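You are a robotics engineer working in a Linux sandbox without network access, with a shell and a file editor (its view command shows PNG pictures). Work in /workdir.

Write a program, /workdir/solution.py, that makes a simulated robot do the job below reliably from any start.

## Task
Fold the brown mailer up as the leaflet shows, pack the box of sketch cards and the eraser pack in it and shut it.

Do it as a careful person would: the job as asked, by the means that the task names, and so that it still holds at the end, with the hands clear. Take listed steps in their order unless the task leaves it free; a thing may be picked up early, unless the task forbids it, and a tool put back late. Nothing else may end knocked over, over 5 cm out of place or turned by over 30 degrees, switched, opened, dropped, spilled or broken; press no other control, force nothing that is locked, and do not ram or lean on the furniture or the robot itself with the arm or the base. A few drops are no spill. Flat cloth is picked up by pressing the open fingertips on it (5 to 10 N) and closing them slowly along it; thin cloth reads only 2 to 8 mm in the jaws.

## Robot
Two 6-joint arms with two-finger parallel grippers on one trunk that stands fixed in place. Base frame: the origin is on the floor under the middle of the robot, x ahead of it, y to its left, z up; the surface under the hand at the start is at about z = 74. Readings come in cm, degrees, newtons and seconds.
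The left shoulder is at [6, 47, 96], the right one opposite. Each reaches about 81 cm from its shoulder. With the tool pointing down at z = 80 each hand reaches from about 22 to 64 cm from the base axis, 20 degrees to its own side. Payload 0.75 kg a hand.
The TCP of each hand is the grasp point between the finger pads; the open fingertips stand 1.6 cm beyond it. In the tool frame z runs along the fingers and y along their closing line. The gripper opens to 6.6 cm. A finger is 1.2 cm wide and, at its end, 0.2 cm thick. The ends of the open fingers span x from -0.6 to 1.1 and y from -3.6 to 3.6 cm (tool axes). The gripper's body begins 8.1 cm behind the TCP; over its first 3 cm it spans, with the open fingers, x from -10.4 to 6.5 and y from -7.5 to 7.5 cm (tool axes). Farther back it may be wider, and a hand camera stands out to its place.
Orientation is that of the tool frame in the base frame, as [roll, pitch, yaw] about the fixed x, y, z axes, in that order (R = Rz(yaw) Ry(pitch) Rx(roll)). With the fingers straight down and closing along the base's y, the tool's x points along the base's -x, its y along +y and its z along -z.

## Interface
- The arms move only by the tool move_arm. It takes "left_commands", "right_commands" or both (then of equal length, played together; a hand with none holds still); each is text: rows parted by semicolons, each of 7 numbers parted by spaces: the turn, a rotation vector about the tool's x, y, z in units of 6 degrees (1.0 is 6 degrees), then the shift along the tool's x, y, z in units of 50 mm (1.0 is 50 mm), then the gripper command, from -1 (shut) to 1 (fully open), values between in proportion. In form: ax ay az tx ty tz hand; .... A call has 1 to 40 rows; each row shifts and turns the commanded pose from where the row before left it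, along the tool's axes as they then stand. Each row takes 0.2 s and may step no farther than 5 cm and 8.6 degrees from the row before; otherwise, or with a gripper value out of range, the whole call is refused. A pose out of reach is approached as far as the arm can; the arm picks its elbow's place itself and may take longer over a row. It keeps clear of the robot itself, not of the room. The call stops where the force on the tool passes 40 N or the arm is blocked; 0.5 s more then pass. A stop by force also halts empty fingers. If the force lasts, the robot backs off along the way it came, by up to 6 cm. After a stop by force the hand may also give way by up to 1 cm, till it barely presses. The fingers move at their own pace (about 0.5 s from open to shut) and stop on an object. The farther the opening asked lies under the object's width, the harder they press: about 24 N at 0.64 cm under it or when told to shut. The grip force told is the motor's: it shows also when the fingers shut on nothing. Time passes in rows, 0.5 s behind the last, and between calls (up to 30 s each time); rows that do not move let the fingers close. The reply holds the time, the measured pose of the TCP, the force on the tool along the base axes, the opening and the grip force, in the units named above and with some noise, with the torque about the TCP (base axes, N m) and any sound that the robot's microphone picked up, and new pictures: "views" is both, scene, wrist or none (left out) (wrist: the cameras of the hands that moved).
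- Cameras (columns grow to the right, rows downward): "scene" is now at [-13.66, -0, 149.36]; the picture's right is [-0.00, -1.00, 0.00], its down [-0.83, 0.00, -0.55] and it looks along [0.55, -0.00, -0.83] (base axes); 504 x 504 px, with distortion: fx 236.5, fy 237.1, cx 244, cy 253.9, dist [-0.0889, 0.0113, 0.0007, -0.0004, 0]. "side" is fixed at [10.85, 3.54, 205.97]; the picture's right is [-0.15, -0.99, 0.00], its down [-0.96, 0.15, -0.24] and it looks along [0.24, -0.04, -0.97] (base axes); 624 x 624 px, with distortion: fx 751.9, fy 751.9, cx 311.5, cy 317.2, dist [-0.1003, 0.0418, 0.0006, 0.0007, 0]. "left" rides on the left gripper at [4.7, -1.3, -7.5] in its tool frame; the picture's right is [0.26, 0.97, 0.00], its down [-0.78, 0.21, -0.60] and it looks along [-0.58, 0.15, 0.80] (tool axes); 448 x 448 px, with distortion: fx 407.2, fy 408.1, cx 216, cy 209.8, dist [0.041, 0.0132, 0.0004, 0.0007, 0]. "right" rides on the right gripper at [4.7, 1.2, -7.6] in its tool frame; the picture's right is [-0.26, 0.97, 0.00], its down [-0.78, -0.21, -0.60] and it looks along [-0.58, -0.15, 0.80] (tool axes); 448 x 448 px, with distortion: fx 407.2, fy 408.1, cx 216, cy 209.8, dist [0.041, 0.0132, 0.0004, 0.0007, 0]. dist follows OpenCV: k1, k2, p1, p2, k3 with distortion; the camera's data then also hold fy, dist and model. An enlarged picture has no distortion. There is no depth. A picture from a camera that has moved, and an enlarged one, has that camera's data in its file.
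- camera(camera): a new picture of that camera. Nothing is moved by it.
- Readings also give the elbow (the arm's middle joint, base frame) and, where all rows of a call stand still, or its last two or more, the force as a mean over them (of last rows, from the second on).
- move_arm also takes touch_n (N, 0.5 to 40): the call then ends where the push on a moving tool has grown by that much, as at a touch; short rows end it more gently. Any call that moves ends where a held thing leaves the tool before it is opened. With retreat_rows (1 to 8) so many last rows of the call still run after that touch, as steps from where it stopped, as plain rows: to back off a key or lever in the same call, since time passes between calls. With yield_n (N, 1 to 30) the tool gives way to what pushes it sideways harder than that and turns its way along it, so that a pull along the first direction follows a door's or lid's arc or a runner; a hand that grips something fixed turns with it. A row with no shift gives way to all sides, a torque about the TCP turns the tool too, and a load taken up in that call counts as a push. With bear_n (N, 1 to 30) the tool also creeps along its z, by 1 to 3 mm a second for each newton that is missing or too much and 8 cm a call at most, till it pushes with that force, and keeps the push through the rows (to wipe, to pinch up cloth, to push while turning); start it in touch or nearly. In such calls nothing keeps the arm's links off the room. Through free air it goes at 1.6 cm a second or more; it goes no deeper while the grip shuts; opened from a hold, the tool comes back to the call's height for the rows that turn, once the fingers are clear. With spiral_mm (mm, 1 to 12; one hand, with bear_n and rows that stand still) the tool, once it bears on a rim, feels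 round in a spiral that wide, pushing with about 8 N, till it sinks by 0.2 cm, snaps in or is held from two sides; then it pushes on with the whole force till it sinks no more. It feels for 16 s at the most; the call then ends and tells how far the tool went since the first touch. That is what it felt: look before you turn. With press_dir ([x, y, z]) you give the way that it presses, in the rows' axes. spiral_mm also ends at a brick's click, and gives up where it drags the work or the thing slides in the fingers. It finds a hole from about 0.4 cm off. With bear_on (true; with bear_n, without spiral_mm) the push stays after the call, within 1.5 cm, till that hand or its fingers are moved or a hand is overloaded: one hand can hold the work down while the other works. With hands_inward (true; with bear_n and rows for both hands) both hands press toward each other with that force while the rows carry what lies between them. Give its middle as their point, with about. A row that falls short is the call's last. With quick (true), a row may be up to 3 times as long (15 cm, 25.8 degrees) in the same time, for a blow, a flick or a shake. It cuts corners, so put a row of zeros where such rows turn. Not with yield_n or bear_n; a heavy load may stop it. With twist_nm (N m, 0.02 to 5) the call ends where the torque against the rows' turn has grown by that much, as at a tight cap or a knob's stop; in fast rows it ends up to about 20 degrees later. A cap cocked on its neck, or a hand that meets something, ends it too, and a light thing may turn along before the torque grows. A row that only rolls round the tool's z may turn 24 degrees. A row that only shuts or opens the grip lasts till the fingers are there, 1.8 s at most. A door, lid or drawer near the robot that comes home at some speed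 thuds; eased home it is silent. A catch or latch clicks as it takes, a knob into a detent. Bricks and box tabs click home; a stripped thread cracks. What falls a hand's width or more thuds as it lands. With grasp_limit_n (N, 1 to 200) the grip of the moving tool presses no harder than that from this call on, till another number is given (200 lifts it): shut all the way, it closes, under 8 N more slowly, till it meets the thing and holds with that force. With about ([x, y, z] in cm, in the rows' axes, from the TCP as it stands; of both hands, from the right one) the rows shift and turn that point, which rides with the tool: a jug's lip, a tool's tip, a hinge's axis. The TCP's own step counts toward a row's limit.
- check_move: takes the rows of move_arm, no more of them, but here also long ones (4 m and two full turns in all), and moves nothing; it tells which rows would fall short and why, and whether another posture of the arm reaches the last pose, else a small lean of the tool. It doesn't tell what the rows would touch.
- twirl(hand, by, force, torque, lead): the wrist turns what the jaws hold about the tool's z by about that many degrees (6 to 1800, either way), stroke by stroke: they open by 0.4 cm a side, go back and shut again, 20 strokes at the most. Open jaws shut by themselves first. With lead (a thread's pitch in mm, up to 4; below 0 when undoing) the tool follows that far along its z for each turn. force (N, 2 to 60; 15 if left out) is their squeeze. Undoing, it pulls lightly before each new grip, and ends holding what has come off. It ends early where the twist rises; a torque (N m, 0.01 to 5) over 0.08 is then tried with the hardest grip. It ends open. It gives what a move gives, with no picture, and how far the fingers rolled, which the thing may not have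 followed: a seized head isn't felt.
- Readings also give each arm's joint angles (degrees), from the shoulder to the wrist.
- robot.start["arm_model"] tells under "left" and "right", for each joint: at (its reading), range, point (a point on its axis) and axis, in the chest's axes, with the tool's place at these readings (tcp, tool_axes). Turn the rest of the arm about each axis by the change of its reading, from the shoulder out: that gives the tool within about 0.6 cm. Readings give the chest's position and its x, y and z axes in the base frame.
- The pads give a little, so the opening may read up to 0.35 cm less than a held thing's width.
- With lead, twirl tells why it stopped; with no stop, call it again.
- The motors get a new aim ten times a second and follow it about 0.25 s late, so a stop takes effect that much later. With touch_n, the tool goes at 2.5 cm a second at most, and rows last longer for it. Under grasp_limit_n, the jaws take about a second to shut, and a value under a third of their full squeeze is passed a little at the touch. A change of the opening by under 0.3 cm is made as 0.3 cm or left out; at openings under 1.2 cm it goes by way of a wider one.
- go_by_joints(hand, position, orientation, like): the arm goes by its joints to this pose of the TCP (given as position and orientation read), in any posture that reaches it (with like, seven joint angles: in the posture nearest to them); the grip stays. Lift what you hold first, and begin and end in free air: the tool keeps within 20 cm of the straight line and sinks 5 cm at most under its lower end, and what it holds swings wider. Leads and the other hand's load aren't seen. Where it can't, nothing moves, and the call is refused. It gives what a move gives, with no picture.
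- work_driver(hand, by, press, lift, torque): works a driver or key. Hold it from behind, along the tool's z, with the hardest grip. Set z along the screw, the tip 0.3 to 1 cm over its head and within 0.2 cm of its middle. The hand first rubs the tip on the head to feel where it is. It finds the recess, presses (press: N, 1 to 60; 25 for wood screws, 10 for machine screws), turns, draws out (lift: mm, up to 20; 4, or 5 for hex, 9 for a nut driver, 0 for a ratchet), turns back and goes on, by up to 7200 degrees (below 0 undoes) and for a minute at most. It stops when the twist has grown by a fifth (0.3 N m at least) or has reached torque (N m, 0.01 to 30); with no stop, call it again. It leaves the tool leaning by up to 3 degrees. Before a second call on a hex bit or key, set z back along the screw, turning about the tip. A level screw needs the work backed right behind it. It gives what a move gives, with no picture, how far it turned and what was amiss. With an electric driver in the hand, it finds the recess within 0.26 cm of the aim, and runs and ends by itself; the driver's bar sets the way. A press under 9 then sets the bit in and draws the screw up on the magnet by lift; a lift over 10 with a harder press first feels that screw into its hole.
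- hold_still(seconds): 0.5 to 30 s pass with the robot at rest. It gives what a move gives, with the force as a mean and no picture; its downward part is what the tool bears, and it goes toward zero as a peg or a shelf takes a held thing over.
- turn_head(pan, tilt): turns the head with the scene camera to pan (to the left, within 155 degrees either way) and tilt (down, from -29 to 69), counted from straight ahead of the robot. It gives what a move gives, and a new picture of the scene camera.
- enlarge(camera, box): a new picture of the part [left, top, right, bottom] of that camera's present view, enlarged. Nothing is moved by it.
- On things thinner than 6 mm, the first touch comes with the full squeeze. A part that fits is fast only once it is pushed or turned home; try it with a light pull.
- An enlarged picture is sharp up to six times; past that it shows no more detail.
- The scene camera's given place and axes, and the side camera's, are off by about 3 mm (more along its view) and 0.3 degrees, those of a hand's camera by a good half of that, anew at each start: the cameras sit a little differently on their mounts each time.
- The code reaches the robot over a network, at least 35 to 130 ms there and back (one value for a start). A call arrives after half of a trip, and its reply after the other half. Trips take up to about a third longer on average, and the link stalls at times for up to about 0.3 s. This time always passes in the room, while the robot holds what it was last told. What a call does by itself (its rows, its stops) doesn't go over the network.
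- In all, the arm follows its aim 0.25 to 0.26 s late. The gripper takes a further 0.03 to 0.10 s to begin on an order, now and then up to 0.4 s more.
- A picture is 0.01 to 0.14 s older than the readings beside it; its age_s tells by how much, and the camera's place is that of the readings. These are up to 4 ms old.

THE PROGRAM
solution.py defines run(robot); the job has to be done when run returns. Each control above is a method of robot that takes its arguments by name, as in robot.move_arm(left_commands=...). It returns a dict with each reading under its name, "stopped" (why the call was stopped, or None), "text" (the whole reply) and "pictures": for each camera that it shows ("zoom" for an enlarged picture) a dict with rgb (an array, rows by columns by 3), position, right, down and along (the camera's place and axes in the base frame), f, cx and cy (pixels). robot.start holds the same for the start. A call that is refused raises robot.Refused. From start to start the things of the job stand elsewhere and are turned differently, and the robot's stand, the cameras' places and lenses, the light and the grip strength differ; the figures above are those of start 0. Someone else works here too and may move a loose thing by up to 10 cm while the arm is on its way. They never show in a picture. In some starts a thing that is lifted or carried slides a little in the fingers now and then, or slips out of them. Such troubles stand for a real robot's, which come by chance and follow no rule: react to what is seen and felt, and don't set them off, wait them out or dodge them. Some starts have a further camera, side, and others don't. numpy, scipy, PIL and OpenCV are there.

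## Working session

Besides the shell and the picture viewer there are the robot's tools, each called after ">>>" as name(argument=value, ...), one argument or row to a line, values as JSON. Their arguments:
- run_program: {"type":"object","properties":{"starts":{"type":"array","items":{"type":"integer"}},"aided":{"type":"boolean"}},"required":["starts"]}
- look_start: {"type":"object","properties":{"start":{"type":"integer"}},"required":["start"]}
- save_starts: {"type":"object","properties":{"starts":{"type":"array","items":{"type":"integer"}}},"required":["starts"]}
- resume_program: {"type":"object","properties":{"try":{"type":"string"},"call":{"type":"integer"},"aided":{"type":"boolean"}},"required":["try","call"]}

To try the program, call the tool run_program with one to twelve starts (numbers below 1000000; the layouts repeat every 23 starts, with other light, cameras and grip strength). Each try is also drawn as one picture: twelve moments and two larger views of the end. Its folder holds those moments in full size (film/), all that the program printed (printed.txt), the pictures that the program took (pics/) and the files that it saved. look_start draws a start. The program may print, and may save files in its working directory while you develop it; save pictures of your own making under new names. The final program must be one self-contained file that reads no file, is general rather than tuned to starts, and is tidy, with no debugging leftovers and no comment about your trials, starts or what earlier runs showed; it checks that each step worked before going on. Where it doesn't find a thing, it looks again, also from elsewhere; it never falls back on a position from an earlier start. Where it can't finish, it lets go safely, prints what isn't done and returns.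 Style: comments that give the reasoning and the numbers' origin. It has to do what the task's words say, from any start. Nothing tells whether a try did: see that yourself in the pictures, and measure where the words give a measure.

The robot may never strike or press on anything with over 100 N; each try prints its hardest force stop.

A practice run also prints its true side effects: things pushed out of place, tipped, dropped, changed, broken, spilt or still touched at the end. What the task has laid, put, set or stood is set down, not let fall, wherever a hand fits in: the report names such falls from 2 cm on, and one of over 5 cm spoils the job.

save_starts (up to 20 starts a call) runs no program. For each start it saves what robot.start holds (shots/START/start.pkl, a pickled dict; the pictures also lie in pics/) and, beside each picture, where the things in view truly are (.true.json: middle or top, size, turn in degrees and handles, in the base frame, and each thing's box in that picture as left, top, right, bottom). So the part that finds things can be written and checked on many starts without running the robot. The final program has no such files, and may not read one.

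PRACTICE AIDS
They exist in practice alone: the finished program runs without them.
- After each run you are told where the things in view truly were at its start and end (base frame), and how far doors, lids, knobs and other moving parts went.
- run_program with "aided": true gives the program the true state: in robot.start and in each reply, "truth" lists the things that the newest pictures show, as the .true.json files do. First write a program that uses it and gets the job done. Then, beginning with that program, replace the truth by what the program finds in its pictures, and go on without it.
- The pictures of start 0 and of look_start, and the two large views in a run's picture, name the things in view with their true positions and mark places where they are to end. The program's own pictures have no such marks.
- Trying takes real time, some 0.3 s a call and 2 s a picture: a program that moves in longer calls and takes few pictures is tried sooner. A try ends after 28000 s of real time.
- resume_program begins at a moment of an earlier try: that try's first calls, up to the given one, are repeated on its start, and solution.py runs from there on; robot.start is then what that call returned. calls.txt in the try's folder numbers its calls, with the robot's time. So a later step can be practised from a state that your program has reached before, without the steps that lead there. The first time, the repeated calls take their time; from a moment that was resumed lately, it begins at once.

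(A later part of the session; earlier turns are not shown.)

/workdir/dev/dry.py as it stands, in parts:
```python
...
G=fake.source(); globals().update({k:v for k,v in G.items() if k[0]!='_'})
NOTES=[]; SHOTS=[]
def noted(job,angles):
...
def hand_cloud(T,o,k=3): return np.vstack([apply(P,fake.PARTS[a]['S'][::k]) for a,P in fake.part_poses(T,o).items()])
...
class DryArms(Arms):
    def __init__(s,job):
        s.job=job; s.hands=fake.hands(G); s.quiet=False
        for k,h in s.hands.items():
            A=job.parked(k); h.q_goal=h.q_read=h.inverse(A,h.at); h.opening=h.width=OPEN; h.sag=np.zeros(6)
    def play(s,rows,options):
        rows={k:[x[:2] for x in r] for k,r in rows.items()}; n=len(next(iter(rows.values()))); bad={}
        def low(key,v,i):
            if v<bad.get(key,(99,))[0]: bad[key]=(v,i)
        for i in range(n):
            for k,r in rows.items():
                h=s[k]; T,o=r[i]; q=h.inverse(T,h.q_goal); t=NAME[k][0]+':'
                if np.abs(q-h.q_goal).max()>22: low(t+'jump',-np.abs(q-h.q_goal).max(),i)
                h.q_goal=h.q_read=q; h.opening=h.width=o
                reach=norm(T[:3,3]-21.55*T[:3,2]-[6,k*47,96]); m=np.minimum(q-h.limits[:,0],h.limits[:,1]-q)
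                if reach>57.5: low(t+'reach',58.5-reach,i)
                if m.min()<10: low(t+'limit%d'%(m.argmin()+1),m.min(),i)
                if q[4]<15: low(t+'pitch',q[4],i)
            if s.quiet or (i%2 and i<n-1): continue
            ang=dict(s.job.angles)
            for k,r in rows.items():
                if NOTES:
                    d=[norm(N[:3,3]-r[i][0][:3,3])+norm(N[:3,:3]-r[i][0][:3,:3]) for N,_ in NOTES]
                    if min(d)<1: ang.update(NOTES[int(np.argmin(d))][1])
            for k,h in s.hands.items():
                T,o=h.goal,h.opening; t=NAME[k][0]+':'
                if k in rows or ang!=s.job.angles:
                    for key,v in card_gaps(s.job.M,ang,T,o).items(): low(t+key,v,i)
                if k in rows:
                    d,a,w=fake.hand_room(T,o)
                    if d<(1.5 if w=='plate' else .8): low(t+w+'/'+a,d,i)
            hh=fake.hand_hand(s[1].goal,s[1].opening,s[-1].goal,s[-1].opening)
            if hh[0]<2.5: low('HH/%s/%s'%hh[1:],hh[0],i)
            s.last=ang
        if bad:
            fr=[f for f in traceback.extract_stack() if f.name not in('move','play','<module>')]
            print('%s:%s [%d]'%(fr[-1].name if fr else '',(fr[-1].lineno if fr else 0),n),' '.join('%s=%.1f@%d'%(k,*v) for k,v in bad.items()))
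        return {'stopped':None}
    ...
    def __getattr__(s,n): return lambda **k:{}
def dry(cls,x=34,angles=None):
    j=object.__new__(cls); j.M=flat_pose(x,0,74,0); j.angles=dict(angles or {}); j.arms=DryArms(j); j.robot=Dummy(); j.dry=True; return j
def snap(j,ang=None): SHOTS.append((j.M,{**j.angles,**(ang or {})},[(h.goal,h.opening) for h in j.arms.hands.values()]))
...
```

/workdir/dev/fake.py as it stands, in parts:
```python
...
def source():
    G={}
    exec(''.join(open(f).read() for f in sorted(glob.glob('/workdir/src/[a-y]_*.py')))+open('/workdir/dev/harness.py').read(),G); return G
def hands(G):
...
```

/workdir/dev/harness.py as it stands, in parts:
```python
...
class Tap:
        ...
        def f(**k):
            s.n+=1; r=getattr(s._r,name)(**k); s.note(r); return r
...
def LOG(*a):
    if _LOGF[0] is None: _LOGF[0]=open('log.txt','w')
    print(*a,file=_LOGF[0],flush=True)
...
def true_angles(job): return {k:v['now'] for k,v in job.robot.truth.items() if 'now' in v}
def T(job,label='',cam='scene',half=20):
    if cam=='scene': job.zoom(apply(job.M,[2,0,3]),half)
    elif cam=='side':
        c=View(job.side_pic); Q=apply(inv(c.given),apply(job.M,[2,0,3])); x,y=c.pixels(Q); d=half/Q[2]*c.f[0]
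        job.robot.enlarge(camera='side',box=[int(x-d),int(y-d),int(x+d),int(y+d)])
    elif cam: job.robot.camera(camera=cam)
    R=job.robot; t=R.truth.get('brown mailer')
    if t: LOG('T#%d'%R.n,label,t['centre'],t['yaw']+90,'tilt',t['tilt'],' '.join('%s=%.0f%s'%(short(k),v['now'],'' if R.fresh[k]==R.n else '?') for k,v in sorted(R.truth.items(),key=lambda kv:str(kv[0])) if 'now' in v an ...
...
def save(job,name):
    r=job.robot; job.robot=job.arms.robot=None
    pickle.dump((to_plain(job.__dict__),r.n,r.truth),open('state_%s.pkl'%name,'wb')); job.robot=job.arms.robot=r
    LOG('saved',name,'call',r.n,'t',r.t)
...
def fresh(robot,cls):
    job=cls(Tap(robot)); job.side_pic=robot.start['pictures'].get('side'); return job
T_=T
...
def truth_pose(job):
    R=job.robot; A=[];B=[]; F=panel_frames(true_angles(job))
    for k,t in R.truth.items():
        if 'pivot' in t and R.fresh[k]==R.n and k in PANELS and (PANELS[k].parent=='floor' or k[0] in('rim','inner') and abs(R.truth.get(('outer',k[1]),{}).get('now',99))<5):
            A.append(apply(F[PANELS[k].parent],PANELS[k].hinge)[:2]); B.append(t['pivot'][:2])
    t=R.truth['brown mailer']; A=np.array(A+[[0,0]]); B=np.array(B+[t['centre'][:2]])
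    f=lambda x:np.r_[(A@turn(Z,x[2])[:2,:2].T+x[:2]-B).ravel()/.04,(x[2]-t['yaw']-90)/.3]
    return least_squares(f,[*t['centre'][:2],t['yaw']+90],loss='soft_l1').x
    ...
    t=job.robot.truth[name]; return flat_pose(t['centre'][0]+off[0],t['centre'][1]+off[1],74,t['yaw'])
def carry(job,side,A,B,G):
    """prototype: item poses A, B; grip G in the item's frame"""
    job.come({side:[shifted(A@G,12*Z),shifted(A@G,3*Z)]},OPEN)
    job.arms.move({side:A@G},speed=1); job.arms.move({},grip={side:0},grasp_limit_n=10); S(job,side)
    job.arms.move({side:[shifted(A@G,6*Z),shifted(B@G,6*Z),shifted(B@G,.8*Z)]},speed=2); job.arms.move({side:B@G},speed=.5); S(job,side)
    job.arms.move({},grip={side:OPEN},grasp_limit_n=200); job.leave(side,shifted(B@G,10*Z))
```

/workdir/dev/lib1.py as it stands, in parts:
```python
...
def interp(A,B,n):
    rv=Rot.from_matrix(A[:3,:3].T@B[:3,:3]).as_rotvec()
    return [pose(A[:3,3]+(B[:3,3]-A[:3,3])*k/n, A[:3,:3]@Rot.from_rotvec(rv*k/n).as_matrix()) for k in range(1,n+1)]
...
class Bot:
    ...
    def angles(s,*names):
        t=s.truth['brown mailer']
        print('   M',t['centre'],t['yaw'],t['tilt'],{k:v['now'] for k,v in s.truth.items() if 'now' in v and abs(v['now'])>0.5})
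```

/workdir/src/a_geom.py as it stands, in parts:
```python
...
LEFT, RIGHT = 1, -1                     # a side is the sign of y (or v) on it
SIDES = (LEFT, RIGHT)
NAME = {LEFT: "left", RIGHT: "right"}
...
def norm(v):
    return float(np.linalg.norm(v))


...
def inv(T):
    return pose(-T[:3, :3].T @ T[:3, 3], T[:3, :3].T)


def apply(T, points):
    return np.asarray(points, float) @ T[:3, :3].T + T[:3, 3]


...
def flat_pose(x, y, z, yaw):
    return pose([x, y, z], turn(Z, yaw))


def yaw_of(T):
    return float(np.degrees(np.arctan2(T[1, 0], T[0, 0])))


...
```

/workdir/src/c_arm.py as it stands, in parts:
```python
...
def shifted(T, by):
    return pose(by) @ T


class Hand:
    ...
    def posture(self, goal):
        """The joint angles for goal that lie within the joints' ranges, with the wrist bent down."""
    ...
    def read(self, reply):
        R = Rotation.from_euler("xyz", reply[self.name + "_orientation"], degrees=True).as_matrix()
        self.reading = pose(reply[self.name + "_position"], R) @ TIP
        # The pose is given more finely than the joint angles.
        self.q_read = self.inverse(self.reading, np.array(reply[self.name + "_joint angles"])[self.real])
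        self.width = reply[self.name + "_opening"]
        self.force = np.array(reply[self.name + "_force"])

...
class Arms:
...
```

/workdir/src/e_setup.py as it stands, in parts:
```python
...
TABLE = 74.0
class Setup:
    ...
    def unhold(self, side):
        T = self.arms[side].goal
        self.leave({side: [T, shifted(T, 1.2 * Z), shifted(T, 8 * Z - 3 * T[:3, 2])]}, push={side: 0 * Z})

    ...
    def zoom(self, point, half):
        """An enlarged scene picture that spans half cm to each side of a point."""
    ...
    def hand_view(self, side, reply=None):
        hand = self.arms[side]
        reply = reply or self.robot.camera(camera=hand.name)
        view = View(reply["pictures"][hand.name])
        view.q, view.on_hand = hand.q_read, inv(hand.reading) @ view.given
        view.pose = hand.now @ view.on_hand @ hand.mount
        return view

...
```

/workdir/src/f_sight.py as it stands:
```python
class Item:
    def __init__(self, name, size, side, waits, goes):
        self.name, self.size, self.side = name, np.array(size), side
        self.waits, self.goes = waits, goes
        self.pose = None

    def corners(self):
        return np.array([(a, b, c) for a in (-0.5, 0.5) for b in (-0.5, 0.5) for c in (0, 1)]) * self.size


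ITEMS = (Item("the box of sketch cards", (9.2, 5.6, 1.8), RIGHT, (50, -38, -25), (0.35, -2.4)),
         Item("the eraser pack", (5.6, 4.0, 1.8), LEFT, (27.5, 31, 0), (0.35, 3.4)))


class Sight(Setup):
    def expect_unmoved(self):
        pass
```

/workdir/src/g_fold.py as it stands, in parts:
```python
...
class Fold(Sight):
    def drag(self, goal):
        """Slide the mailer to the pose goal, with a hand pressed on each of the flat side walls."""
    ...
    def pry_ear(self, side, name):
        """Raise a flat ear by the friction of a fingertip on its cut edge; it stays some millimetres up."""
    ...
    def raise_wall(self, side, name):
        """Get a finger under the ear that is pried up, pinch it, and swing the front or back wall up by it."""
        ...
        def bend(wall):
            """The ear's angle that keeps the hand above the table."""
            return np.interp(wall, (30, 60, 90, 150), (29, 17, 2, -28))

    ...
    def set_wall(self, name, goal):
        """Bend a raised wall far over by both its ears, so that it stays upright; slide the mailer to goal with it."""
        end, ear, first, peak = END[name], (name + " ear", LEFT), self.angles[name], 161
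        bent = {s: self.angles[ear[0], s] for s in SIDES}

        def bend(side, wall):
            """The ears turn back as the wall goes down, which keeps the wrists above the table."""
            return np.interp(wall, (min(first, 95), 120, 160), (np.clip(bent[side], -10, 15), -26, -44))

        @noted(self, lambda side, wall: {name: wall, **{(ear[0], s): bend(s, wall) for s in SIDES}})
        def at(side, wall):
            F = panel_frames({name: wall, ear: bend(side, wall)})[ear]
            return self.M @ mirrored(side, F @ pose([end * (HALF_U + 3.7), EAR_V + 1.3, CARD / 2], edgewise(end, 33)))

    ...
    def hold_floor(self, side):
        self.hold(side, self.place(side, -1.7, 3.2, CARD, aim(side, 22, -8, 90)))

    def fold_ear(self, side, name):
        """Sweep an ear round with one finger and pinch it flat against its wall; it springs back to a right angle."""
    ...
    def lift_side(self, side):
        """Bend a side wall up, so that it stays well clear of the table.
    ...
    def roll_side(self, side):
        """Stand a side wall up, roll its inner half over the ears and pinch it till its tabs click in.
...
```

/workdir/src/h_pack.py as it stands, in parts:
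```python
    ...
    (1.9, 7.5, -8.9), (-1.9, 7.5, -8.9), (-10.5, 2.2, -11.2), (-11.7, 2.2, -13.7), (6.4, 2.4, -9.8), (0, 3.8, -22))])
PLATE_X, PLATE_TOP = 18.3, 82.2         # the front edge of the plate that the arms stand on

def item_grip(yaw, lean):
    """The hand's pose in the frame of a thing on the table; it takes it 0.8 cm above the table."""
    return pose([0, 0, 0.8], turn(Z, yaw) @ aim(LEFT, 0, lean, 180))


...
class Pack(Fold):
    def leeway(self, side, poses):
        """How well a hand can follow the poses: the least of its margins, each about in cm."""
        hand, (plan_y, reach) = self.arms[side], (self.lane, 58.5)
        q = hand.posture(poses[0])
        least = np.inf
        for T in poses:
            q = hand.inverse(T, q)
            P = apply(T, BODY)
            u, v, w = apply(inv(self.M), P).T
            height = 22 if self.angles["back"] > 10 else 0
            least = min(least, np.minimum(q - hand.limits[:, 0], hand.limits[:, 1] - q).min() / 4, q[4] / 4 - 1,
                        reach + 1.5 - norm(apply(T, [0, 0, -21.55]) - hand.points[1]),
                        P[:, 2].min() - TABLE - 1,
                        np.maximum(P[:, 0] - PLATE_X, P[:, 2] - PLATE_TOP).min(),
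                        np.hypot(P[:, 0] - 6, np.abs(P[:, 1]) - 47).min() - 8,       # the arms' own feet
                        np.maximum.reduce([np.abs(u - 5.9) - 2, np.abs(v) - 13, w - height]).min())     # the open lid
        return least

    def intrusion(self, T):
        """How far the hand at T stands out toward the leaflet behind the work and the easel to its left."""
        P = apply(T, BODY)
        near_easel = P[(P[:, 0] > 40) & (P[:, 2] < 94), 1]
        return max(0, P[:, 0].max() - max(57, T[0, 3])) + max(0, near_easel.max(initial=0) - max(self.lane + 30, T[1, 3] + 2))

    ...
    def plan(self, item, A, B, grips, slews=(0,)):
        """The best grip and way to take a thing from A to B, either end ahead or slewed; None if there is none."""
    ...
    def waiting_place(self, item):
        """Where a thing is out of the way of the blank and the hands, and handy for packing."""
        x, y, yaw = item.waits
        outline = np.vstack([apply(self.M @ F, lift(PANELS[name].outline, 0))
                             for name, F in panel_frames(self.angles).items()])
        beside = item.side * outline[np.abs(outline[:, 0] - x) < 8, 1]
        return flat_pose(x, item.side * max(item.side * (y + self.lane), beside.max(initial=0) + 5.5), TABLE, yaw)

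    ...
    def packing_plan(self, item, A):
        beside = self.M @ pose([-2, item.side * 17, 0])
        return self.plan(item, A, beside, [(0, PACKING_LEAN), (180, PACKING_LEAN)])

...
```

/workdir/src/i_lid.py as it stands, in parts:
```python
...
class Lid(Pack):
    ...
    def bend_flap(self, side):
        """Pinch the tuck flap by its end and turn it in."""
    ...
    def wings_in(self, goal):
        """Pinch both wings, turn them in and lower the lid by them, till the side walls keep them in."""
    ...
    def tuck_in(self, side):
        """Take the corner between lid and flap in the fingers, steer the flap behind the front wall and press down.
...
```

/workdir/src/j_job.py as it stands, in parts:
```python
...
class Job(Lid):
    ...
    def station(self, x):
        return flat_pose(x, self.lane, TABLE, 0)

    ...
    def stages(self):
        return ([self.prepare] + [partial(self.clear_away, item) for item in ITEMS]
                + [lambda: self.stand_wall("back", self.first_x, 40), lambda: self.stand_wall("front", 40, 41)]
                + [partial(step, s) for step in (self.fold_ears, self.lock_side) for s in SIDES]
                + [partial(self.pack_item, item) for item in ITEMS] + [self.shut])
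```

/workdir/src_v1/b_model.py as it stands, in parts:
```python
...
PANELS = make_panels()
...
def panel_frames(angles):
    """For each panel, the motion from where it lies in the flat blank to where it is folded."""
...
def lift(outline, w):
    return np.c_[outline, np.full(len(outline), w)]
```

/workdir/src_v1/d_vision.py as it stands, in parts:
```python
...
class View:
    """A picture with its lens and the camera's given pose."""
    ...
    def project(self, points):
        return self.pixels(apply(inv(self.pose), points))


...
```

```bash
cd /workdir && python3 - <<'EOF'
import re
p='dev/harness.py'; s=open(p).read()
s=s[:s.index('def carry(')]
s+='''
# ---- automatic log of the moves
import sys
JOB=[None]; WATCH=set()
_move=Arms.move
def logged_move(self,paths,grip=None,push=None,**k):
    fr=sys._getframe(1); names=[]
    while fr and len(names)<2:
        if fr.f_code.co_name not in('<lambda>','step','until','logged_move'): names.append((fr.f_code.co_name,fr.f_lineno))
        fr=fr.f_back
    job=JOB[0]
    try: return _move(self,paths,grip,push,**k)
    finally:
        if job is not None and not getattr(job,'dry',0):
            Mi=inv(job.M) if job.M is not None else np.eye(4); o=''
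            for s in SIDES:
                if s in paths or s in (grip or {}) or s in (push or {}):
                    h=self[s]; f=lambda v,d:' '.join('%.*f'%(d,x) for x in v)
                    o+=' | %s %s lag %s F %s o%.2f'%(NAME[s][0],f((Mi@h.now)[:3,3],1),f(Mi[:3,:3]@h.lag,1),f(Mi[:3,:3]@h.force,0),h.width)
            LOG('  #%d %s:%d<%s%s'%(job.robot.n,*names[0],names[1][0],o))
            if names[0][0] in WATCH or names[1][0] in WATCH and names[0][0] not in('leave','come'): T(job,'')
Arms.move=logged_move
DATA=[]
def keep(job,kind,views,**more):
    """a record for working on the vision offline"""
    R=job.robot; DATA.append(dict(kind=kind,n=R.n,views=[dict(png=cv2.imencode('.png',v.rgb)[1],f=v.f,centre=v.centre,dist=v.dist,given=v.given,pose=v.pose) for v in views],
        hands=[(h.now,h.opening) for h in job.arms.hands.values()],truth=copy.deepcopy(R.truth),fresh=dict(R.fresh),D=job.D,head_fix=job.head_fix,**more))
    pickle.dump(DATA,open('data.pkl','wb'))
TRUE_NAME={RIGHT:'box of sketch cards',LEFT:'eraser pack'}
def aided_M(job):
    x=truth_pose(job); return job.D@flat_pose(x[0],x[1],74,x[2])
def aided_item(job,item):
    t=job.robot.truth[TRUE_NAME[item.side]]; return job.D@flat_pose(t['centre'][0],t['centre'][1],t['foot_top_z'][0],t['yaw'])
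def refresh(job,creases):
    R=job.robot; n0=R.n
    for name in creases:
        if R.fresh.get(name,0)<n0:
            F=panel_frames(true_angles(job))[name]; job.zoom(apply(job.M@F,lift(PANELS[name].outline,0).mean(0)),5)
class Aided:
    def calibrate(self):
        self.zoom([38,0,74],30); x=truth_pose(self); super().calibrate()
        self.D=self.M@inv(flat_pose(x[0],x[1],74,x[2])); LOG('D',self.D[:3,3],yaw_of(self.D),'M',self.M[:3,3],yaw_of(self.M),'true',x)
        for s in SIDES: LOG('offsets',self.arms[s].offsets)
    def look(self,creases=()):
        prior=dict(M0=self.M,angles0=dict(self.angles),creases=list(creases))
        views=[self.zoom([42,0,TABLE],42)]
        P=np.vstack([apply(self.M@F,lift(PANELS[n].outline,0)) for n,F in panel_frames(self.angles).items()]); px=self.head.project(P)
        c=P.mean(0); Q=apply(inv(self.head.given),c); lo,hi=px.min(0),px.max(0); mid=(lo+hi)/2; d=max(42,(hi-lo).max()/2+9)
        v=View(self.robot.enlarge(camera='scene',box=[int(x) for x in (*(mid-d),*(mid+d))])['pictures']['zoom']); v.pose=v.given@self.head_fix; views.append(v)
        T(self,'look',cam=None); self.M=aided_M(self); refresh(self,creases); self.angles.update({k:a for k,a in true_angles(self).items() if k in self.angles})
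        keep(self,'look',views,M=self.M,angles=dict(self.angles),**prior)
    def find(self,item):
        views=[self.zoom([42,0,TABLE],42)]; views.append(self.zoom(aided_item(self,item)[:3,3],14)); A=aided_item(self,item); t=self.robot.truth[TRUE_NAME[item.side]]
        LOG('find',item.name,A[:3,3],'%.0f'%yaw_of(A),'tilt',t['tilt'],'fresh',self.robot.fresh[TRUE_NAME[item.side]]==self.robot.n)
        keep(self,'find',views,side=item.side,A=A,M=self.M,angles=dict(self.angles)); return A
def play_stages(job,first=0,last=99):
    JOB[0]=job
    for k,stage in list(enumerate(job.stages()))[first:last+1]:
        LOG('==== stage',k)
        try: stage()
        except Trouble as e: print('NOT DONE:',e); LOG('NOT DONE:',e); return
        save(job,'s%d'%k)
    print('all done, t=%.0f'%job.robot.t)
_print=print
def print(*a,**k):
    _print(*a,**k)
    if 'fake' not in sys.modules: LOG('!!',*a)
'''
s=s.replace("job=cls(Tap(robot)); job.side_pic=robot.start['pictures'].get('side'); return job","job=cls(Tap(robot)); return job")
open(p,'w').write(s)

p='dev/dry.py'; s=open(p).read()
s=s.replace("s.job=job; s.hands=fake.hands(G); s.quiet=False","s.job=job; s.hands=fake.hands(G); s.quiet=False; s.carrying=False")
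s=s.replace("h.q_goal=h.q_read=q; h.opening=h.width=o","h.q_goal=h.q_read=q; h.opening=o; h.width=max(o,getattr(s,'held',.25))")
s=s.replace("if f.name not in('move','play','<module>')","if f.name not in('move','play','<module>','logged_move')")
s=s.replace("print('%s:%s [%d]'%(fr[-1].name if fr else '',(fr[-1].lineno if fr else 0),n)","print('%s:%s<%s [%d]'%(fr[-1].name if fr else '',(fr[-1].lineno if fr else 0),fr[-2].name if len(fr)>1 else '',n)")
s=s.replace("def dry(cls,x=34,angles=None):\n    j=object.__new__(cls); j.M=flat_pose(x,0,74,0); j.angles=dict(angles or {});","def dry(cls,x=34,angles=None,lane=0):\n    j=object.__new__(cls); j.lane=lane; j.M=flat_pose(x,lane,74,0); j.angles={**{n:0. for n in PANELS if n!='floor'},**(angles or {})};")
open(p,'w').write(s)
p='src/h_pack.py'; s=open(p).read()
s=s.replace("hand, (plan_y, reach) = self.arms[side], (self.lane, 58.5)","hand = self.arms[side]").replace("reach + 1.5 - norm","REACH + 1.5 - norm")
s=s.replace("PLATE_X, PLATE_TOP =","REACH = 58.5                            # from a shoulder to its wrist, which lies 21.55 behind the fingertips\nPLATE_X, PLATE_TOP =")
open(p,'w').write(s)
EOF
time python3 dev/dry.py <<'EOF'
j=dry(Job,33)
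print('-- drag'); j.M=flat_pose(33.2,-1.1,74,-32); j.drag(j.station(34))
print('-- pry back'); j.pry_ear(RIGHT,'back'); j.raise_wall(RIGHT,'back'); j.set_wall('back',j.station(40))
print('-- front'); j.pry_ear(RIGHT,'front'); j.raise_wall(RIGHT,'front'); j.set_wall('front',j.station(41))
for s in SIDES:
    print('-- ears',s); j.hold_floor(-s); j.fold_ear(s,'front'); j.fold_ear(s,'back'); j.unhold(-s)
for s in SIDES:
    print('-- side',s); j.lift_side(s); j.roll_side(s)
print('-- lid'); j.M=j.station(42); j.bend_flap(RIGHT); j.wings_in(flat_pose(47,0,74,0)); j.tuck_in(RIGHT)
EOF
```

```text
-- drag
-- pry back
raise_wall:862< [32] r:BEr/f=-0.5@24
raise_wall:870< [7] r:BEr/f=-0.0@0
raise_wall:870< [12] r:BEr/f=-0.2@10
raise_wall:875< [1] r:BEr/f=-0.0@0
raise_wall:877< [16] r:BEr/f=-0.2@4
raise_wall:879< [19] r:BEr/f=-0.2@4
raise_wall:880< [4] r:BEr/f=-0.0@0
set_wall:903< [6] l:table/d405=0.4@5 r:table/d405=0.4@5
pinch:625<set_wall [4] l:table/d405=0.4@0 r:table/d405=0.4@0 l:BEl/f=-0.0@2 r:BEr/f=-0.0@2
set_wall:909< [12] l:table/d405=0.4@0 r:table/d405=0.4@0 l:BEl/f=-0.5@10 r:BEr/f=-0.5@10
swing:899<set_wall [28] l:BEl/f=-0.2@2 l:table/d405=0.4@0 r:BEr/f=-0.2@2 r:table/d405=0.4@0
swing:899<set_wall [22] l:BEl/f=-0.2@20 r:BEr/f=-0.2@20
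-- front
raise_wall:862< [31] r:FEr/f=-0.3@22
raise_wall:870< [7] r:FEr/f=-0.0@2
raise_wall:870< [12] r:FEr/f=-0.2@10
raise_wall:875< [1] r:FEr/f=-0.0@0
raise_wall:877< [16] r:FEr/f=-0.2@4
raise_wall:879< [19] r:FEr/f=-0.2@4
raise_wall:880< [4] r:FEr/f=-0.0@0
set_wall:903< [6] l:table/d405=0.4@5 r:table/d405=0.4@5
pinch:625<set_wall [4] l:table/d405=0.4@0 r:table/d405=0.4@0 l:FEl/f=-0.0@2 r:FEr/f=-0.0@2
set_wall:909< [4] l:FEl/f=-0.6@0 l:table/d405=0.4@0 r:FEr/f=-0.6@0 r:table/d405=0.4@0
swing:899<set_wall [28] l:FEl/f=-0.2@2 l:table/d405=0.4@0 r:FEr/f=-0.2@2 r:table/d405=0.4@0 l:Wgl/cam=-0.2@27 r:Wgr/cam=-0.2@27
swing:899<set_wall [22] l:FEl/f=-0.2@20 l:Wgl/cam=-0.2@0 r:FEr/f=-0.2@20 r:Wgr/cam=-0.2@0
-- ears 1
come:613<hold [20] r:lid/rail=0.9@16 r:tuck/rail=1.0@16 r:Wgr/rail=0.9@16
hold:635<hold_floor [6] r:lid/rail=1.0@0 r:Wgr/rail=1.0@0
sweep:936<fold_ear [25] r:lid/rail=1.0@6 l:FEl/f=-0.6@14
sweep:936<fold_ear [7] r:lid/rail=1.0@0
fold_ear:944< [4] l:front/f=-0.5@0 l:FEl/f=-0.4@0 r:lid/rail=1.0@0
sweep:936<fold_ear [9] r:lid/rail=1.0@0
sweep:936<fold_ear [25] r:lid/rail=1.0@6 l:BEl/f=-0.6@14
sweep:936<fold_ear [7] r:lid/rail=1.0@0 l:Wgl/rail=0.7@6 l:Wgl/d405=1.0@6
fold_ear:944< [4] l:back/f=-0.5@0 l:lid/f=-0.3@0 l:BEl/f=-0.5@0 l:Wgl/f=-0.4@0 l:Wgl/rail=0.7@0 l:Wgl/d405=1.0@0 r:lid/rail=1.0@0
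sweep:936<fold_ear [9] l:Wgl/rail=0.7@0 l:Wgl/d405=1.0@0 r:lid/rail=1.0@0
leave:607<unhold [14] r:lid/rail=1.0@0
-- ears -1
come:613<hold [49] l:lid/rail=0.9@44 l:tuck/rail=0.8@44 l:Wgl/rail=0.9@46
hold:635<hold_floor [6] l:lid/rail=1.0@0 l:Wgl/rail=1.0@0
sweep:936<fold_ear [25] l:lid/rail=1.0@6 r:FEr/f=-0.6@14
sweep:936<fold_ear [7] l:lid/rail=1.0@0
fold_ear:944< [4] l:lid/rail=1.0@0 r:front/f=-0.5@0 r:FEr/f=-0.5@0
sweep:936<fold_ear [9] l:lid/rail=1.0@0
sweep:936<fold_ear [25] l:lid/rail=1.0@6 r:BEr/f=-0.6@14
sweep:936<fold_ear [7] l:lid/rail=1.0@0 r:Wgr/rail=0.7@6 r:Wgr/d405=1.0@6
fold_ear:944< [4] l:lid/rail=1.0@0 r:back/f=-0.5@0 r:lid/f=-0.3@0 r:BEr/f=-0.5@0 r:Wgr/f=-0.4@0 r:Wgr/rail=0.7@0 r:Wgr/d405=1.0@0
sweep:936<fold_ear [9] l:lid/rail=1.0@0 r:Wgr/rail=0.7@0 r:Wgr/d405=1.0@0
leave:607<unhold [14] l:lid/rail=1.0@0
-- side 1
pinch:625<lift_side [4] r:front/f=-0.0@2
lift_side:968< [4] r:front/f=-0.1@2
lift_side:970< [7] r:front/f=-0.1@0 l:Inl/f=-0.3@6
lift_side:971< [15] l:Inl/f=-0.5@2 r:front/f=-0.0@0
lift_side:972< [11] r:front/f=-0.0@0 l:Inl/f=-0.5@6
come:613<hold [16] r:lid/rail=0.9@12 r:tuck/rail=1.0@12 r:Wgr/rail=0.9@12
hold:635<hold_floor [6] r:lid/rail=1.0@0 r:Wgr/rail=1.0@0
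roll_side:1010< [30] r:lid/rail=1.0@6 l:Inl/f=-0.1@8
roll_side:1010< [12] r:lid/rail=1.0@0
roll_side:1010< [10] r:lid/rail=1.0@0 HH/rail/cam=0.6@9
roll_side:1010< [5] r:lid/rail=1.0@0 HH/rail/cam=0.7@0
roll_side:1013< [2] r:lid/rail=1.0@0 HH/rail/cam=1.4@0 l:Inl/f=0.0@1
roll_side:1016< [2] l:Oul/f=-0.4@0 l:Rml/f=-0.4@0 l:Inl/f=-0.6@0 l:FEl/f=-0.1@0 r:lid/rail=1.0@0 HH/rail/cam=1.4@0
roll_side:1017< [6] l:Oul/f=-0.4@0 l:Rml/f=-0.5@4 l:Inl/f=-0.7@4 l:FEl/f=-0.3@4 r:lid/rail=1.0@0 HH/rail/cam=1.7@0
roll_side:1021< [8] l:Oul/f=-0.6@6 l:Rml/f=-0.6@6 l:Inl/f=-0.7@0 l:FEl/f=-0.2@6 r:lid/rail=1.0@0 HH/rail/cam=0.9@6
roll_side:1022< [3] l:Inl/f=-0.2@0 r:lid/rail=1.0@0 HH/rail/cam=1.9@0
roll_side:1023< [2] r:lid/rail=1.0@0 HH/rail/cam=1.9@0
leave:607<roll_side [10] HH/rail/cam=2.1@0 l:tuck/cam=0.9@2
leave:607<unhold [14] r:lid/rail=1.0@0
-- side -1
pinch:625<lift_side [4] l:front/f=-0.0@2
lift_side:968< [4] l:front/f=-0.1@2
lift_side:970< [7] l:front/f=-0.1@0 r:Inr/f=-0.2@6
lift_side:971< [15] l:front/f=-0.0@0 r:Inr/f=-0.5@2
lift_side:972< [11] l:front/f=-0.0@0 r:Inr/f=-0.5@6
come:613<hold [16] l:lid/rail=0.9@12 l:tuck/rail=1.0@12 l:Wgl/rail=0.9@12
hold:635<hold_floor [6] l:lid/rail=1.0@0 l:Wgl/rail=1.0@0
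roll_side:1010< [30] l:lid/rail=1.0@6 r:Inr/f=-0.1@8
roll_side:1010< [12] l:lid/rail=1.0@0
roll_side:1010< [10] l:lid/rail=1.0@0 r:lid/cam=1.0@4 HH/cam/rail=0.9@9
roll_side:1010< [5] l:lid/rail=1.0@0 HH/cam/rail=0.9@0
roll_side:1013< [2] l:lid/rail=1.0@0 HH/cam/rail=1.7@0 r:Inr/f=0.0@1
roll_side:1016< [2] l:lid/rail=1.0@0 r:Our/f=-0.4@0 r:Rmr/f=-0.4@0 r:Inr/f=-0.6@0 r:FEr/f=-0.0@0 HH/cam/rail=1.7@0
roll_side:1017< [6] l:lid/rail=1.0@0 r:Our/f=-0.4@0 r:Rmr/f=-0.5@4 r:Inr/f=-0.7@4 r:FEr/f=-0.3@4 HH/cam/rail=2.1@0
roll_side:1021< [8] l:lid/rail=1.0@0 r:Our/f=-0.6@6 r:Rmr/f=-0.6@6 r:Inr/f=-0.7@0 r:FEr/f=-0.2@6 HH/cam/rail=1.3@6
roll_side:1022< [3] l:lid/rail=1.0@0 r:Inr/f=-0.2@0 HH/cam/rail=2.2@0
roll_side:1023< [2] l:lid/rail=1.0@0 HH/cam/rail=2.2@0
leave:607<roll_side [10] HH/cam/rail=2.4@0 r:tuck/cam=0.9@2
leave:607<unhold [14] l:lid/rail=1.0@0
-- lid
come:613<hold_rim [11] l:Wgl/rail=0.7@10
hold_rim:1182<bend_flap [8] l:Wgl/rail=0.5@2
pinch:625<bend_flap [4] r:tuck/f=-0.0@2
bend_flap:1198< [38] r:tuck/f=-0.4@26 l:Wgl/rail=0.5@2 l:tuck/cam=0.9@18
bend_flap:1199< [3] l:Wgl/rail=0.5@0
leave:607<unhold [12] l:Wgl/rail=0.5@0
pinch:625<wings_in [4] l:Wgl/f=-0.0@2 r:Wgr/f=-0.0@2
wings_in:1219< [9] l:Wgl/f=-0.1@6 r:Wgr/f=-0.1@6
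wings_in:1220< [20] l:Wgl/f=-0.2@19 r:Wgr/f=-0.2@19 HH/rail/rail=2.0@19
wings_in:1224< [19] l:Wgl/f=-0.2@2 r:Wgr/f=-0.2@2 HH/rail/rail=1.7@16 l:tuck/f=-1.1@14 r:tuck/f=-1.1@14 l:front/f=-0.0@18 l:Oul/f=0.0@18 l:Rml/f=-0.0@18 l:Inl/f=-0.0@18 r:front/f=-0.0@18 r:Our/f=0.0@18 r:Rmr/f=-0.0@18 r:Inr/f=-0.0@18
wings_in:1226< [1] l:front/f=-0.0@0 l:tuck/f=-0.8@0 l:Oul/f=0.0@0 l:Rml/f=-0.0@0 l:Inl/f=-0.0@0 l:Wgl/f=-0.2@0 r:front/f=-0.0@0 r:tuck/f=-0.8@0 r:Our/f=0.0@0 r:Rmr/f=-0.0@0 r:Inr/f=-0.0@0 r:Wgr/f=-0.2@0 HH/rail/rail=1.7@0
wings_in:1227< [2] l:front/f=-0.1@0 l:tuck/f=-0.9@0 l:Oul/f=0.1@0 l:Rml/f=0.1@0 r:front/f=-0.1@0 r:tuck/f=-0.9@0 r:Our/f=0.1@0 r:Rmr/f=0.1@0 HH/rail/rail=1.7@0
leave:607<wings_in [10] l:plate/wrist=-1.1@0 r:plate/wrist=-1.1@0 HH/rail/rail=1.9@0
go:1261<tuck_in [7] r:front/f=0.1@6
leave:607<unhold [13] r:lid/f=-0.5@2 r:tuck/f=-0.0@2
real	0m10.615s
user	0m10.566s
sys	0m0.108s
```

```bash
cd /workdir && python3 - <<'EOF'
p='src/g_fold.py'; s=open(p).read()
s=s.replace("(np.clip(bent[side], -10, 15), -26, -44))","(np.clip(bent[side], least, 15), -26, -44))")
s=s.replace("        bent = {s: self.angles[ear[0], s] for s in SIDES}\n\n        def bend(side, wall):","        bent, least = {s: self.angles[ear[0], s] for s in SIDES}, np.interp(first, (60, 90), (15, -10))\n\n        def bend(side, wall):")
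open(p,'w').write(s)
EOF
cat dev/exp_lid.py | tail -22
cat > dev/layouts.py <<'EOF'
LAY=[((31.8,-3.1,-107),(51.7,-25.3,31),(53.6,14.7,-160)),((39.2,-14.4,-89),(54.5,-30.6,164),(55.5,4.5,-156)),((36.1,1.2,-97),(46.7,-21,114),(49.8,29,160)),((33.2,-1.1,-122),(35.2,-29.3,-79),(54.3,23.3,-133)),((35.9,-5.5,-121),(50.4,-34.3,160),(63.7,12.1,114)),((37.5,9.1,-109),(52.5,-27.2,132),(61.3,29.7,168)),((33.8,-2,-107),(48.8,-25,-50),(29.8,25.6,105)),((32.3,4,-87),(35.5,-26.8,113),(50,33.9,5)),((34,1.2,-102),(45.2,-25.2,77),(51.1,20.3,-157)),((31.5,-7.1,-78),(50.6,-29.5,93),(54,19.8,-167)),((31.1,2.7,-88),(44,-31.3,-50),(53.5,23.2,83)),((36.6,-5.9,-82),(54.8,-19.6,155),(55.1,31.8,-24))]
EOF
time python3 dev/dry.py <<'EOF'
exec(open('/workdir/dev/layouts.py').read())
import time
for n,(m,*its) in enumerate(LAY):
    j=dry(Job,33,lane=float(np.clip(.4*m[1],-4,0))); j.M=flat_pose(m[0],m[1],74,m[2]+90)
    for item,a in zip(ITEMS,its):
        A=flat_pose(a[0],a[1],74,a[2]); t=time.time()
        grips = [(yaw, lean) for yaw in range(0, 360, 90 if item.size[0] < 6 else 180) for lean in (0, -15, 15, -30, 30, 42)]
        B=j.waiting_place(item); p=j.plan(item,A,B,grips,(0,45,-45,90))
        if p is None: print(n,item.name,'NONE'); continue
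        G,way=p; T=A@G
        print(n,item.name[4:9],a,'->',B[:2,3],'%.0f'%yaw_of(way[-1]),'toolz',T[:3,2],'toolx',T[:3,0],'intr %.1f'%max(j.intrusion(W@G) for W in way),'margin %.1f'%j.leeway(item.side,[W@G for W in way]),'%.1fs'%(time.time()-t),end=' ')
        M0=j.M; j.M=j.station(41); a0=dict(j.angles); j.angles['back']=90
        p2=j.packing_plan(item,shifted(way[-1],-CARRY*Z)); print('pack',None if p2 is None else '%.1f'%j.leeway(item.side,[W@p2[0] for W in p2[1]])); j.M=M0; j.angles=a0
EOF
```

```text
        self.arms.move({side:[at(x) for x in steps(a,b)]},speed=.8); S(self,side); T_(self,'flap %d'%b)
    self.arms.move({side:[at(x) for x in steps(peak,55)]},speed=.8)
    self.arms.move({},grip={side:3},rest=1)
    self.leave(side,at(55)@pose(-7*Z)); self.angles['tuck']=55
def wings_in(self,low=58,sw=53,gu=18.7,top=85,x=47):
    wing=('wing',LEFT); M0=self.M; M1=flat_pose(x,0,TABLE,0)
    @noted(self,lambda s,b,l=0:{('wing',s):b,'lid':l})
    def at(s,b,l=0):
        tip=folded(wing,{**self.angles,'lid':l,wing:b},gu,WING_V+3.0)
        F=panel_frames({**self.angles,'lid':l,wing:min(b,top)})[wing]
        return self.M@mirrored(s,pose(tip,F[:3,:3]@turn(Z,-sw-.25*l)@np.array([[-1,0,0],[0,0,-1],[0,-1,0]])))
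    self.come({s:[at(s,0)@pose(-7*Z),at(s,0)] for s in SIDES},3)
    self.arms.move({},grip={s:0 for s in SIDES},rest=2); S(self,*SIDES); T_(self,'wings pinched')
    self.M=M1; self.arms.move({s:at(s,0) for s in SIDES},speed=.6)
    for part in ([(b,0) for b in steps(0,92)],[(92,l) for l in steps(0,35)],[(92,l) for l in steps(35,low)]):
        self.arms.move({s:[at(s,*p) for p in part] for s in SIDES},push={s:[-np.interp(p[1],(0,20,50),(0,2,4))*unit([cos(p[1]+22),0,sin(p[1]+22)]) for p in part] for s in SIDES},speed=.6); S(self,*SIDES); T_(self,'wings %s'%(part[-1],))
    self.robot.hold_still(seconds=8)
    self.arms.move({},push={s:0*Z for s in SIDES}); S(self,*SIDES); T_(self,'slack')
    self.arms.move({},grip={s:1.6 for s in SIDES},rest=1); S(self,*SIDES); T_(self,'open')
    self.arms.move({s:[at(s,92,low)@pose(-3.5*Z),shifted(at(s,92,low)@pose(-3.5*Z),self.along(s,0,6,2)),pose(self.parked(s)[:3,3],at(s,92,low)[:3,:3])] for s in SIDES})
    self.angles['lid']=50
    for s in SIDES: self.angles['wing',s]=88
0 box o (51.7, -25.3, 31) -> [ 50.   -39.24] -25 toolz [ 0.22  0.13 -0.97] toolx [-0.83 -0.5  -0.26] intr 2.5 margin 5.8 0.2s pack 2.1
0 erase (53.6, 14.7, -160) -> [27.5  29.76] 0 toolz [ 0.47  0.17 -0.87] toolx [0.81 0.3  0.5 ] intr 0.2 margin 4.3 0.8s pack NoneTraceback (most recent call last):
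  File "/workdir/dev/dry.py", line 71, in <module>
    exec(sys.stdin.read())
    ~~~~^^^^^^^^^^^^^^^^^^
  File "<string>", line 4, in <module>
  File "/workdir/dev/dry.py", line 69, in dry
    j=object.__new__(cls); j.lane=lane; j.M=flat_pose(x,lane,74,0); j.angles={**{n:0. for n in PANELS if n!='floor'},**(angles or {})}; j.arms=DryArms(j); j.robot=Dummy(); j.dry=True; return j
                                                                                                                                               ~~~~~~~^^^
  File "/workdir/dev/dry.py", line 29, in __init__
    s.job=job; s.hands=fake.hands(G); s.quiet=False; s.carrying=False
                       ~~~~~~~~~~^^^
  File "/workdir/dev/fake.py", line 97, in hands
    st=pickle.load(open('/workdir/shots/2/start.pkl','rb')); return {s:G['Hand'](s,st) for s in (1,-1)}
                                                                       ~^^^^^^^^
IndexError: only integers, slices (`:`), ellipsis (`...`), numpy.newaxis (`None`) and integer or boolean arrays are valid indices

real	0m1.558s
user	0m1.694s
sys	0m0.055s
```

```bash
cd /workdir && time python3 dev/dry.py <<'EOF'
j=dry(Job,41,{'back':90})
def parts(side,T):
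    hand=j.arms[side]; q=hand.posture(T); P=apply(T,BODY); u,v,w=apply(inv(j.M),P).T
    return np.array([np.minimum(q-hand.limits[:,0],hand.limits[:,1]-q).min()/4,q[4]/4-1,REACH+1.5-norm(apply(T,[0,0,-21.55])-hand.points[1]),P[:,2].min()-75,np.maximum(P[:,0]-PLATE_X,P[:,2]-PLATE_TOP).min(),np.hypot(P[:,0]-6,np.abs(P[:,1])-47).min()-8,np.maximum.reduce([np.abs(u-5.9)-2,np.abs(v)-13,w-22]).min()]),q.astype(int)
g=item_grip(0,PACKING_LEAN); print(g); print(j.arms[1].limits)
for x,y in((27.5,30),(27.5,26),(30,30),(32,27),(39,17),(41.3,3.4)): print(x,y,*parts(1,flat_pose(x,y,74,0)@g))
for x,y,a in((50,-39,-25),(39,-17,0),(41.3,-2.4,0)): print(x,y,*parts(-1,flat_pose(x,y,74,a)@g))
EOF
```

```text
[[ 0.97 -0.    0.24  0.  ]
 [-0.   -1.    0.    0.  ]
 [ 0.24 -0.   -0.97  0.8 ]
 [ 0.    0.    0.    1.  ]]
[[-175.  175.]
 [-104.   70.]
 [   2.  178.]
 [-175.  175.]
 [-105.  126.]
 [-175.  175.]]
27.5 30 [ 8.03  2.68 36.47  7.98  0.93  8.3  14.6 ] [ 46  13 145 -43  14 -91]
27.5 26 [ 9.61  3.7  33.44  7.98  0.93 12.   13.56] [ 52  16 139 -36  18 -93]
30 30 [ 8.94  2.81 34.68  7.98  0.93  9.5  14.6 ] [  42   15  142  -38   15 -100]
32 27 [10.8   3.73 31.17  7.98  0.93 13.1  11.6 ] [  44   18  134  -31   18 -106]
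39 17 [ 9.48  7.24 19.12  7.98  6.03 25.3   2.06] [  47   32  106  -19   32 -117]
41.3 3.4 [ 4.97 12.2   7.04  7.98  8.33 38.26 -0.24] [  55   50   69  -14   52 -116]
50 -39 [ 9.57  6.75 19.43  7.98 17.48 24.18 17.51] [  14   31  107  -17   30 -125]
39 -17 [ 9.46  7.25 19.11  7.98  6.03 25.3   2.06] [  47   32  106  -19   32 -117]
41.3 -2.4 [ 4.54 12.66  6.2   7.98  8.33 39.15 -0.24] [  56   51   66  -14   54 -116]
real	0m0.525s
user	0m0.681s
sys	0m0.048s
```

```bash
cd /workdir && sed -i 's/LEFT, (27.5, 31, 0)/LEFT, (26.5, 31, 80)/' src/f_sight.py && python3 - <<'EOF'
p='dev/dry.py'; s=open(p).read()
s=s.replace("""                    if d<(1.5 if w=='plate' else .8): low(t+w+'/'+a,d,i)
""","""                    if d<(1.5 if w=='plate' else .8): low(t+w+'/'+a,d,i)
                    if OBST:
                        W=hand_cloud(T,o)
                        for nm,(B,size) in OBST.items():
                            d=(np.abs(apply(inv(B),W)-[0,0,size[2]/2])-np.array(size)/2).max(1).min()
                            if d<3: low(t+nm,d,i)
""").replace("NOTES=[]; SHOTS=[]","NOTES=[]; SHOTS=[]; OBST={}; ONLY=[]")
s=s.replace("        if bad:\n","        if ONLY: bad={k:v for k,v in bad.items() if any(o in k for o in ONLY)}\n        if bad:\n")
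open(p,'w').write(s)
EOF
time python3 dev/dry.py <<'EOF'
exec(open('/workdir/dev/layouts.py').read())
import time
for n,(m,*its) in enumerate(LAY):
    j=dry(Job,33,lane=float(np.clip(.4*m[1],-4,0))); j.M=flat_pose(m[0],m[1],74,m[2]+90)
    for item,a in zip(ITEMS,its):
        A=flat_pose(a[0],a[1],74,a[2]); t=time.time()
        grips = [(yaw, lean) for yaw in range(0, 360, 90 if item.size[0] < 6 else 180) for lean in (0, -15, 15, -30, 30, 42)]
        B=j.waiting_place(item); p=j.plan(item,A,B,grips,(0,45,-45,90))
        if p is None: print(n,item.name,'NONE'); continue
        g,way=p; T=A@g
        print(n,item.name[4:9],a,'->',B[:2,3],'%.0f'%yaw_of(way[-1]),'z',T[:3,2],'x',T[:2,0],'intr %.1f'%max(j.intrusion(W@g) for W in way),'mg %.1f'%j.leeway(item.side,[W@g for W in way]),end=' ')
        M0=j.M; j.M=j.station(41); a0=dict(j.angles); j.angles['back']=90
        p2=j.packing_plan(item,shifted(way[-1],-CARRY*Z)); print('pack',None if p2 is None else '%.1f'%j.leeway(item.side,[W@p2[0] for W in p2[1]])); j.M=M0; j.angles=a0
OBST.update(eraser=(flat_pose(26.5,31,74,80),(5.6,4,1.8)),cards=(flat_pose(50,-38,74,-25),(9.2,5.6,1.8)),cup=(flat_pose(36.5,39,74,0),(6,6,6)),easel=(flat_pose(50.5,39,74,0),(10,20,16)),leaflet=(flat_pose(63,0,74,0),(6,50,20)))
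ONLY+=list(OBST)+['plate','reach','limit','pitch','jump']
j=dry(Job,33)
print('-- drag'); j.M=flat_pose(33.2,-1.1,74,-32); j.drag(j.station(34))
print('-- pry back'); j.pry_ear(RIGHT,'back'); j.raise_wall(RIGHT,'back'); j.set_wall('back',j.station(40))
print('-- front'); j.pry_ear(RIGHT,'front'); j.raise_wall(RIGHT,'front'); j.set_wall('front',j.station(41))
for s in SIDES:
    print('-- ears',s); j.hold_floor(-s); j.fold_ear(s,'front'); j.fold_ear(s,'back'); j.unhold(-s)
for s in SIDES:
    print('-- side',s); j.lift_side(s); j.roll_side(s)
OBST.pop('eraser'); OBST.pop('cards')
print('-- lid'); j.M=j.station(42); j.bend_flap(RIGHT); j.wings_in(flat_pose(47,0,74,0)); j.tuck_in(RIGHT)
EOF
```

```text
0 box o (51.7, -25.3, 31) -> [ 50.   -39.24] -25 z [ 0.22  0.13 -0.97] x [-0.83 -0.5 ] intr 2.5 mg 5.8 pack 2.1
0 erase (53.6, 14.7, -160) -> [26.5  29.76] -100 z [ 0.  0. -1.] x [0.94 0.34] intr 3.4 mg 2.5 pack None
1 box o (54.5, -30.6, 164) -> [ 50. -42.] 155 z [ 0.48 -0.14 -0.87] x [ 0.83 -0.24] intr 0.0 mg 3.7 pack 2.1
1 erase (55.5, 4.5, -156) -> [26.5 27. ] 80 z [ 0.2  -0.46 -0.87] x [-0.35  0.79] intr 4.2 mg 2.8 pack None
2 box o (46.7, -21, 114) -> [ 50. -38.] 155 z [ 0.  0. -1.] x [ 0.41 -0.91] intr 0.0 mg 7.4 pack 2.1
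2 erase (49.8, 29, 160) -> [26.5 31. ] -100 z [ 0.17  0.47 -0.87] x [0.3  0.81] intr 0.0 mg 4.9 pack None
3 box o (35.2, -29.3, -79) -> [ 50.   -38.44] -25 z [ 0.  0. -1.] x [ 0.19 -0.98] intr 0.0 mg 7.8 pack 2.1
3 erase (54.3, 23.3, -133) -> [26.5  30.56] -100 z [ 0.  0. -1.] x [0.68 0.73] intr 4.3 mg 2.7 pack None
4 box o (50.4, -34.3, 160) -> [ 50.  -40.2] 155 z [ 0.  0. -1.] x [ 0.94 -0.34] intr 0.2 mg 6.8 pack 2.1
4 erase (63.7, 12.1, 114) -> [26.5 28.8] 35 z [ 0.27 -0.61 -0.74] x [-0.3   0.68] intr 9.5 mg 2.1 pack None
5 box o (52.5, -27.2, 132) -> [ 50. -38.] 155 z [ 0.17 -0.19 -0.97] x [ 0.65 -0.72] intr 0.8 mg 6.9 pack 2.1
5 erase (61.3, 29.7, 168) -> [26.5  31.29] 80 z [ 0.  0. -1.] x [0.21 0.98] intr 12.5 mg 2.0 pack None
6 box o (48.8, -25, -50) -> [ 50.  -38.8] -25 z [ 0.  0. -1.] x [ 0.64 -0.77] intr 0.0 mg 7.5 pack 2.1
6 erase (29.8, 25.6, 105) -> [26.5 30.2] 80 z [ 0.  0. -1.] x [0.97 0.26] intr 0.0 mg 5.0 pack None
7 box o (35.5, -26.8, 113) -> [ 50. -38.] 155 z [ 0.  0. -1.] x [ 0.39 -0.92] intr 0.0 mg 7.9 pack 2.1
7 erase (50, 33.9, 5) -> [26.5 31. ] 80 z [-0.04  0.5  -0.87] x [-0.08  0.86] intr 1.0 mg 5.4 pack None
8 box o (45.2, -25.2, 77) -> [ 50. -38.] 155 z [ 0.  0. -1.] x [-0.22 -0.97] intr 0.3 mg 7.9 pack 2.1
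8 erase (51.1, 20.3, -157) -> [26.5 31. ] -100 z [ 0.  0. -1.] x [-0.39  0.92] intr 1.7 mg 3.5 pack None
9 box o (50.6, -29.5, 93) -> [ 50.   -40.84] 155 z [ 0.  0. -1.] x [ 0.05 -1.  ] intr 1.2 mg 7.0 pack 2.1
9 erase (54, 19.8, -167) -> [26.5  28.16] -100 z [ 0.  0. -1.] x [0.97 0.22] intr 4.2 mg 2.7 pack None
10 box o (44, -31.3, -50) -> [ 50. -38.] -25 z [ 0.  0. -1.] x [ 0.64 -0.77] intr 0.0 mg 7.9 pack 2.1
10 erase (53.5, 23.2, 83) -> [26.5 31. ] 80 z [ 0.  0. -1.] x [ 0.99 -0.12] intr 4.0 mg 3.7 pack None
11 box o (54.8, -19.6, 155) -> [ 50.   -40.36] 155 z [ 0.45 -0.21 -0.87] x [ 0.78 -0.37] intr 0.0 mg 4.6 pack 2.1
11 erase (55.1, 31.8, -24) -> [26.5  28.64] 80 z [ 0.2   0.46 -0.87] x [0.35 0.79] intr 3.8 mg 5.1 pack None
-- drag
-- pry back
come:613<set_wall [33] l:easel=-1.0@32 l:cup=2.3@30
set_wall:903< [6] l:easel=-1.0@5
pinch:625<set_wall [4] l:easel=-1.0@0
set_wall:909< [12] l:easel=-2.7@11
swing:899<set_wall [28] l:easel=-2.8@2
swing:899<set_wall [22] l:easel=-2.5@21
set_wall:913< [4] l:easel=-2.5@0
leave:607<set_wall [10] l:easel=-4.0@2 r:cards=2.0@0
-- front
come:613<set_wall [54] l:cup=2.8@52
swing:899<set_wall [28] l:eraser=1.4@10 l:easel=1.6@24
swing:899<set_wall [22] l:easel=1.6@4 l:eraser=1.4@18
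set_wall:913< [4] l:eraser=2.6@0
leave:607<set_wall [9] l:eraser=1.7@0 l:cup=1.9@2
-- ears 1
leave:607<fold_ear [10] l:easel=2.6@4
come:613<fold_ear [12] l:easel=-1.1@10 l:leaflet=0.8@10
sweep:936<fold_ear [25] l:easel=-1.7@12 l:leaflet=0.8@6
sweep:936<fold_ear [7] l:easel=-0.7@0
fold_ear:944< [4] l:easel=-0.2@0
sweep:936<fold_ear [9] l:easel=-0.7@6
leave:607<fold_ear [11] l:easel=-0.6@2
-- ears -1
come:613<fold_ear [12] r:leaflet=0.8@10
sweep:936<fold_ear [25] r:leaflet=0.8@6
-- side 1
come:613<lift_side [48] l:easel=-2.3@46 l:cup=2.1@46
lift_side:966< [4] l:cup=2.1@3 l:easel=-2.3@0
lift_side:969< [6] l:cup=2.5@0 l:easel=-2.1@0
lift_side:970< [7] l:easel=-0.5@0
lift_side:971< [15] l:easel=0.5@0
lift_side:972< [11] l:easel=0.8@10
come:613<roll_side [24] l:easel=-0.1@20 l:cup=1.7@22
roll_side:1010< [30] l:cup=2.2@0 l:easel=-0.1@0
-- side -1
-- lid
wings_in:1219< [9] l:leaflet=-0.1@8 r:leaflet=-0.1@8
wings_in:1220< [20] l:leaflet=-0.1@0 r:leaflet=-0.1@0
leave:607<wings_in [10] l:plate/wrist=-1.1@0 r:plate/wrist=-1.1@0
come:613<hold_rim [36] l:easel=2.4@32
real	0m21.979s
user	0m22.075s
sys	0m0.072s
```

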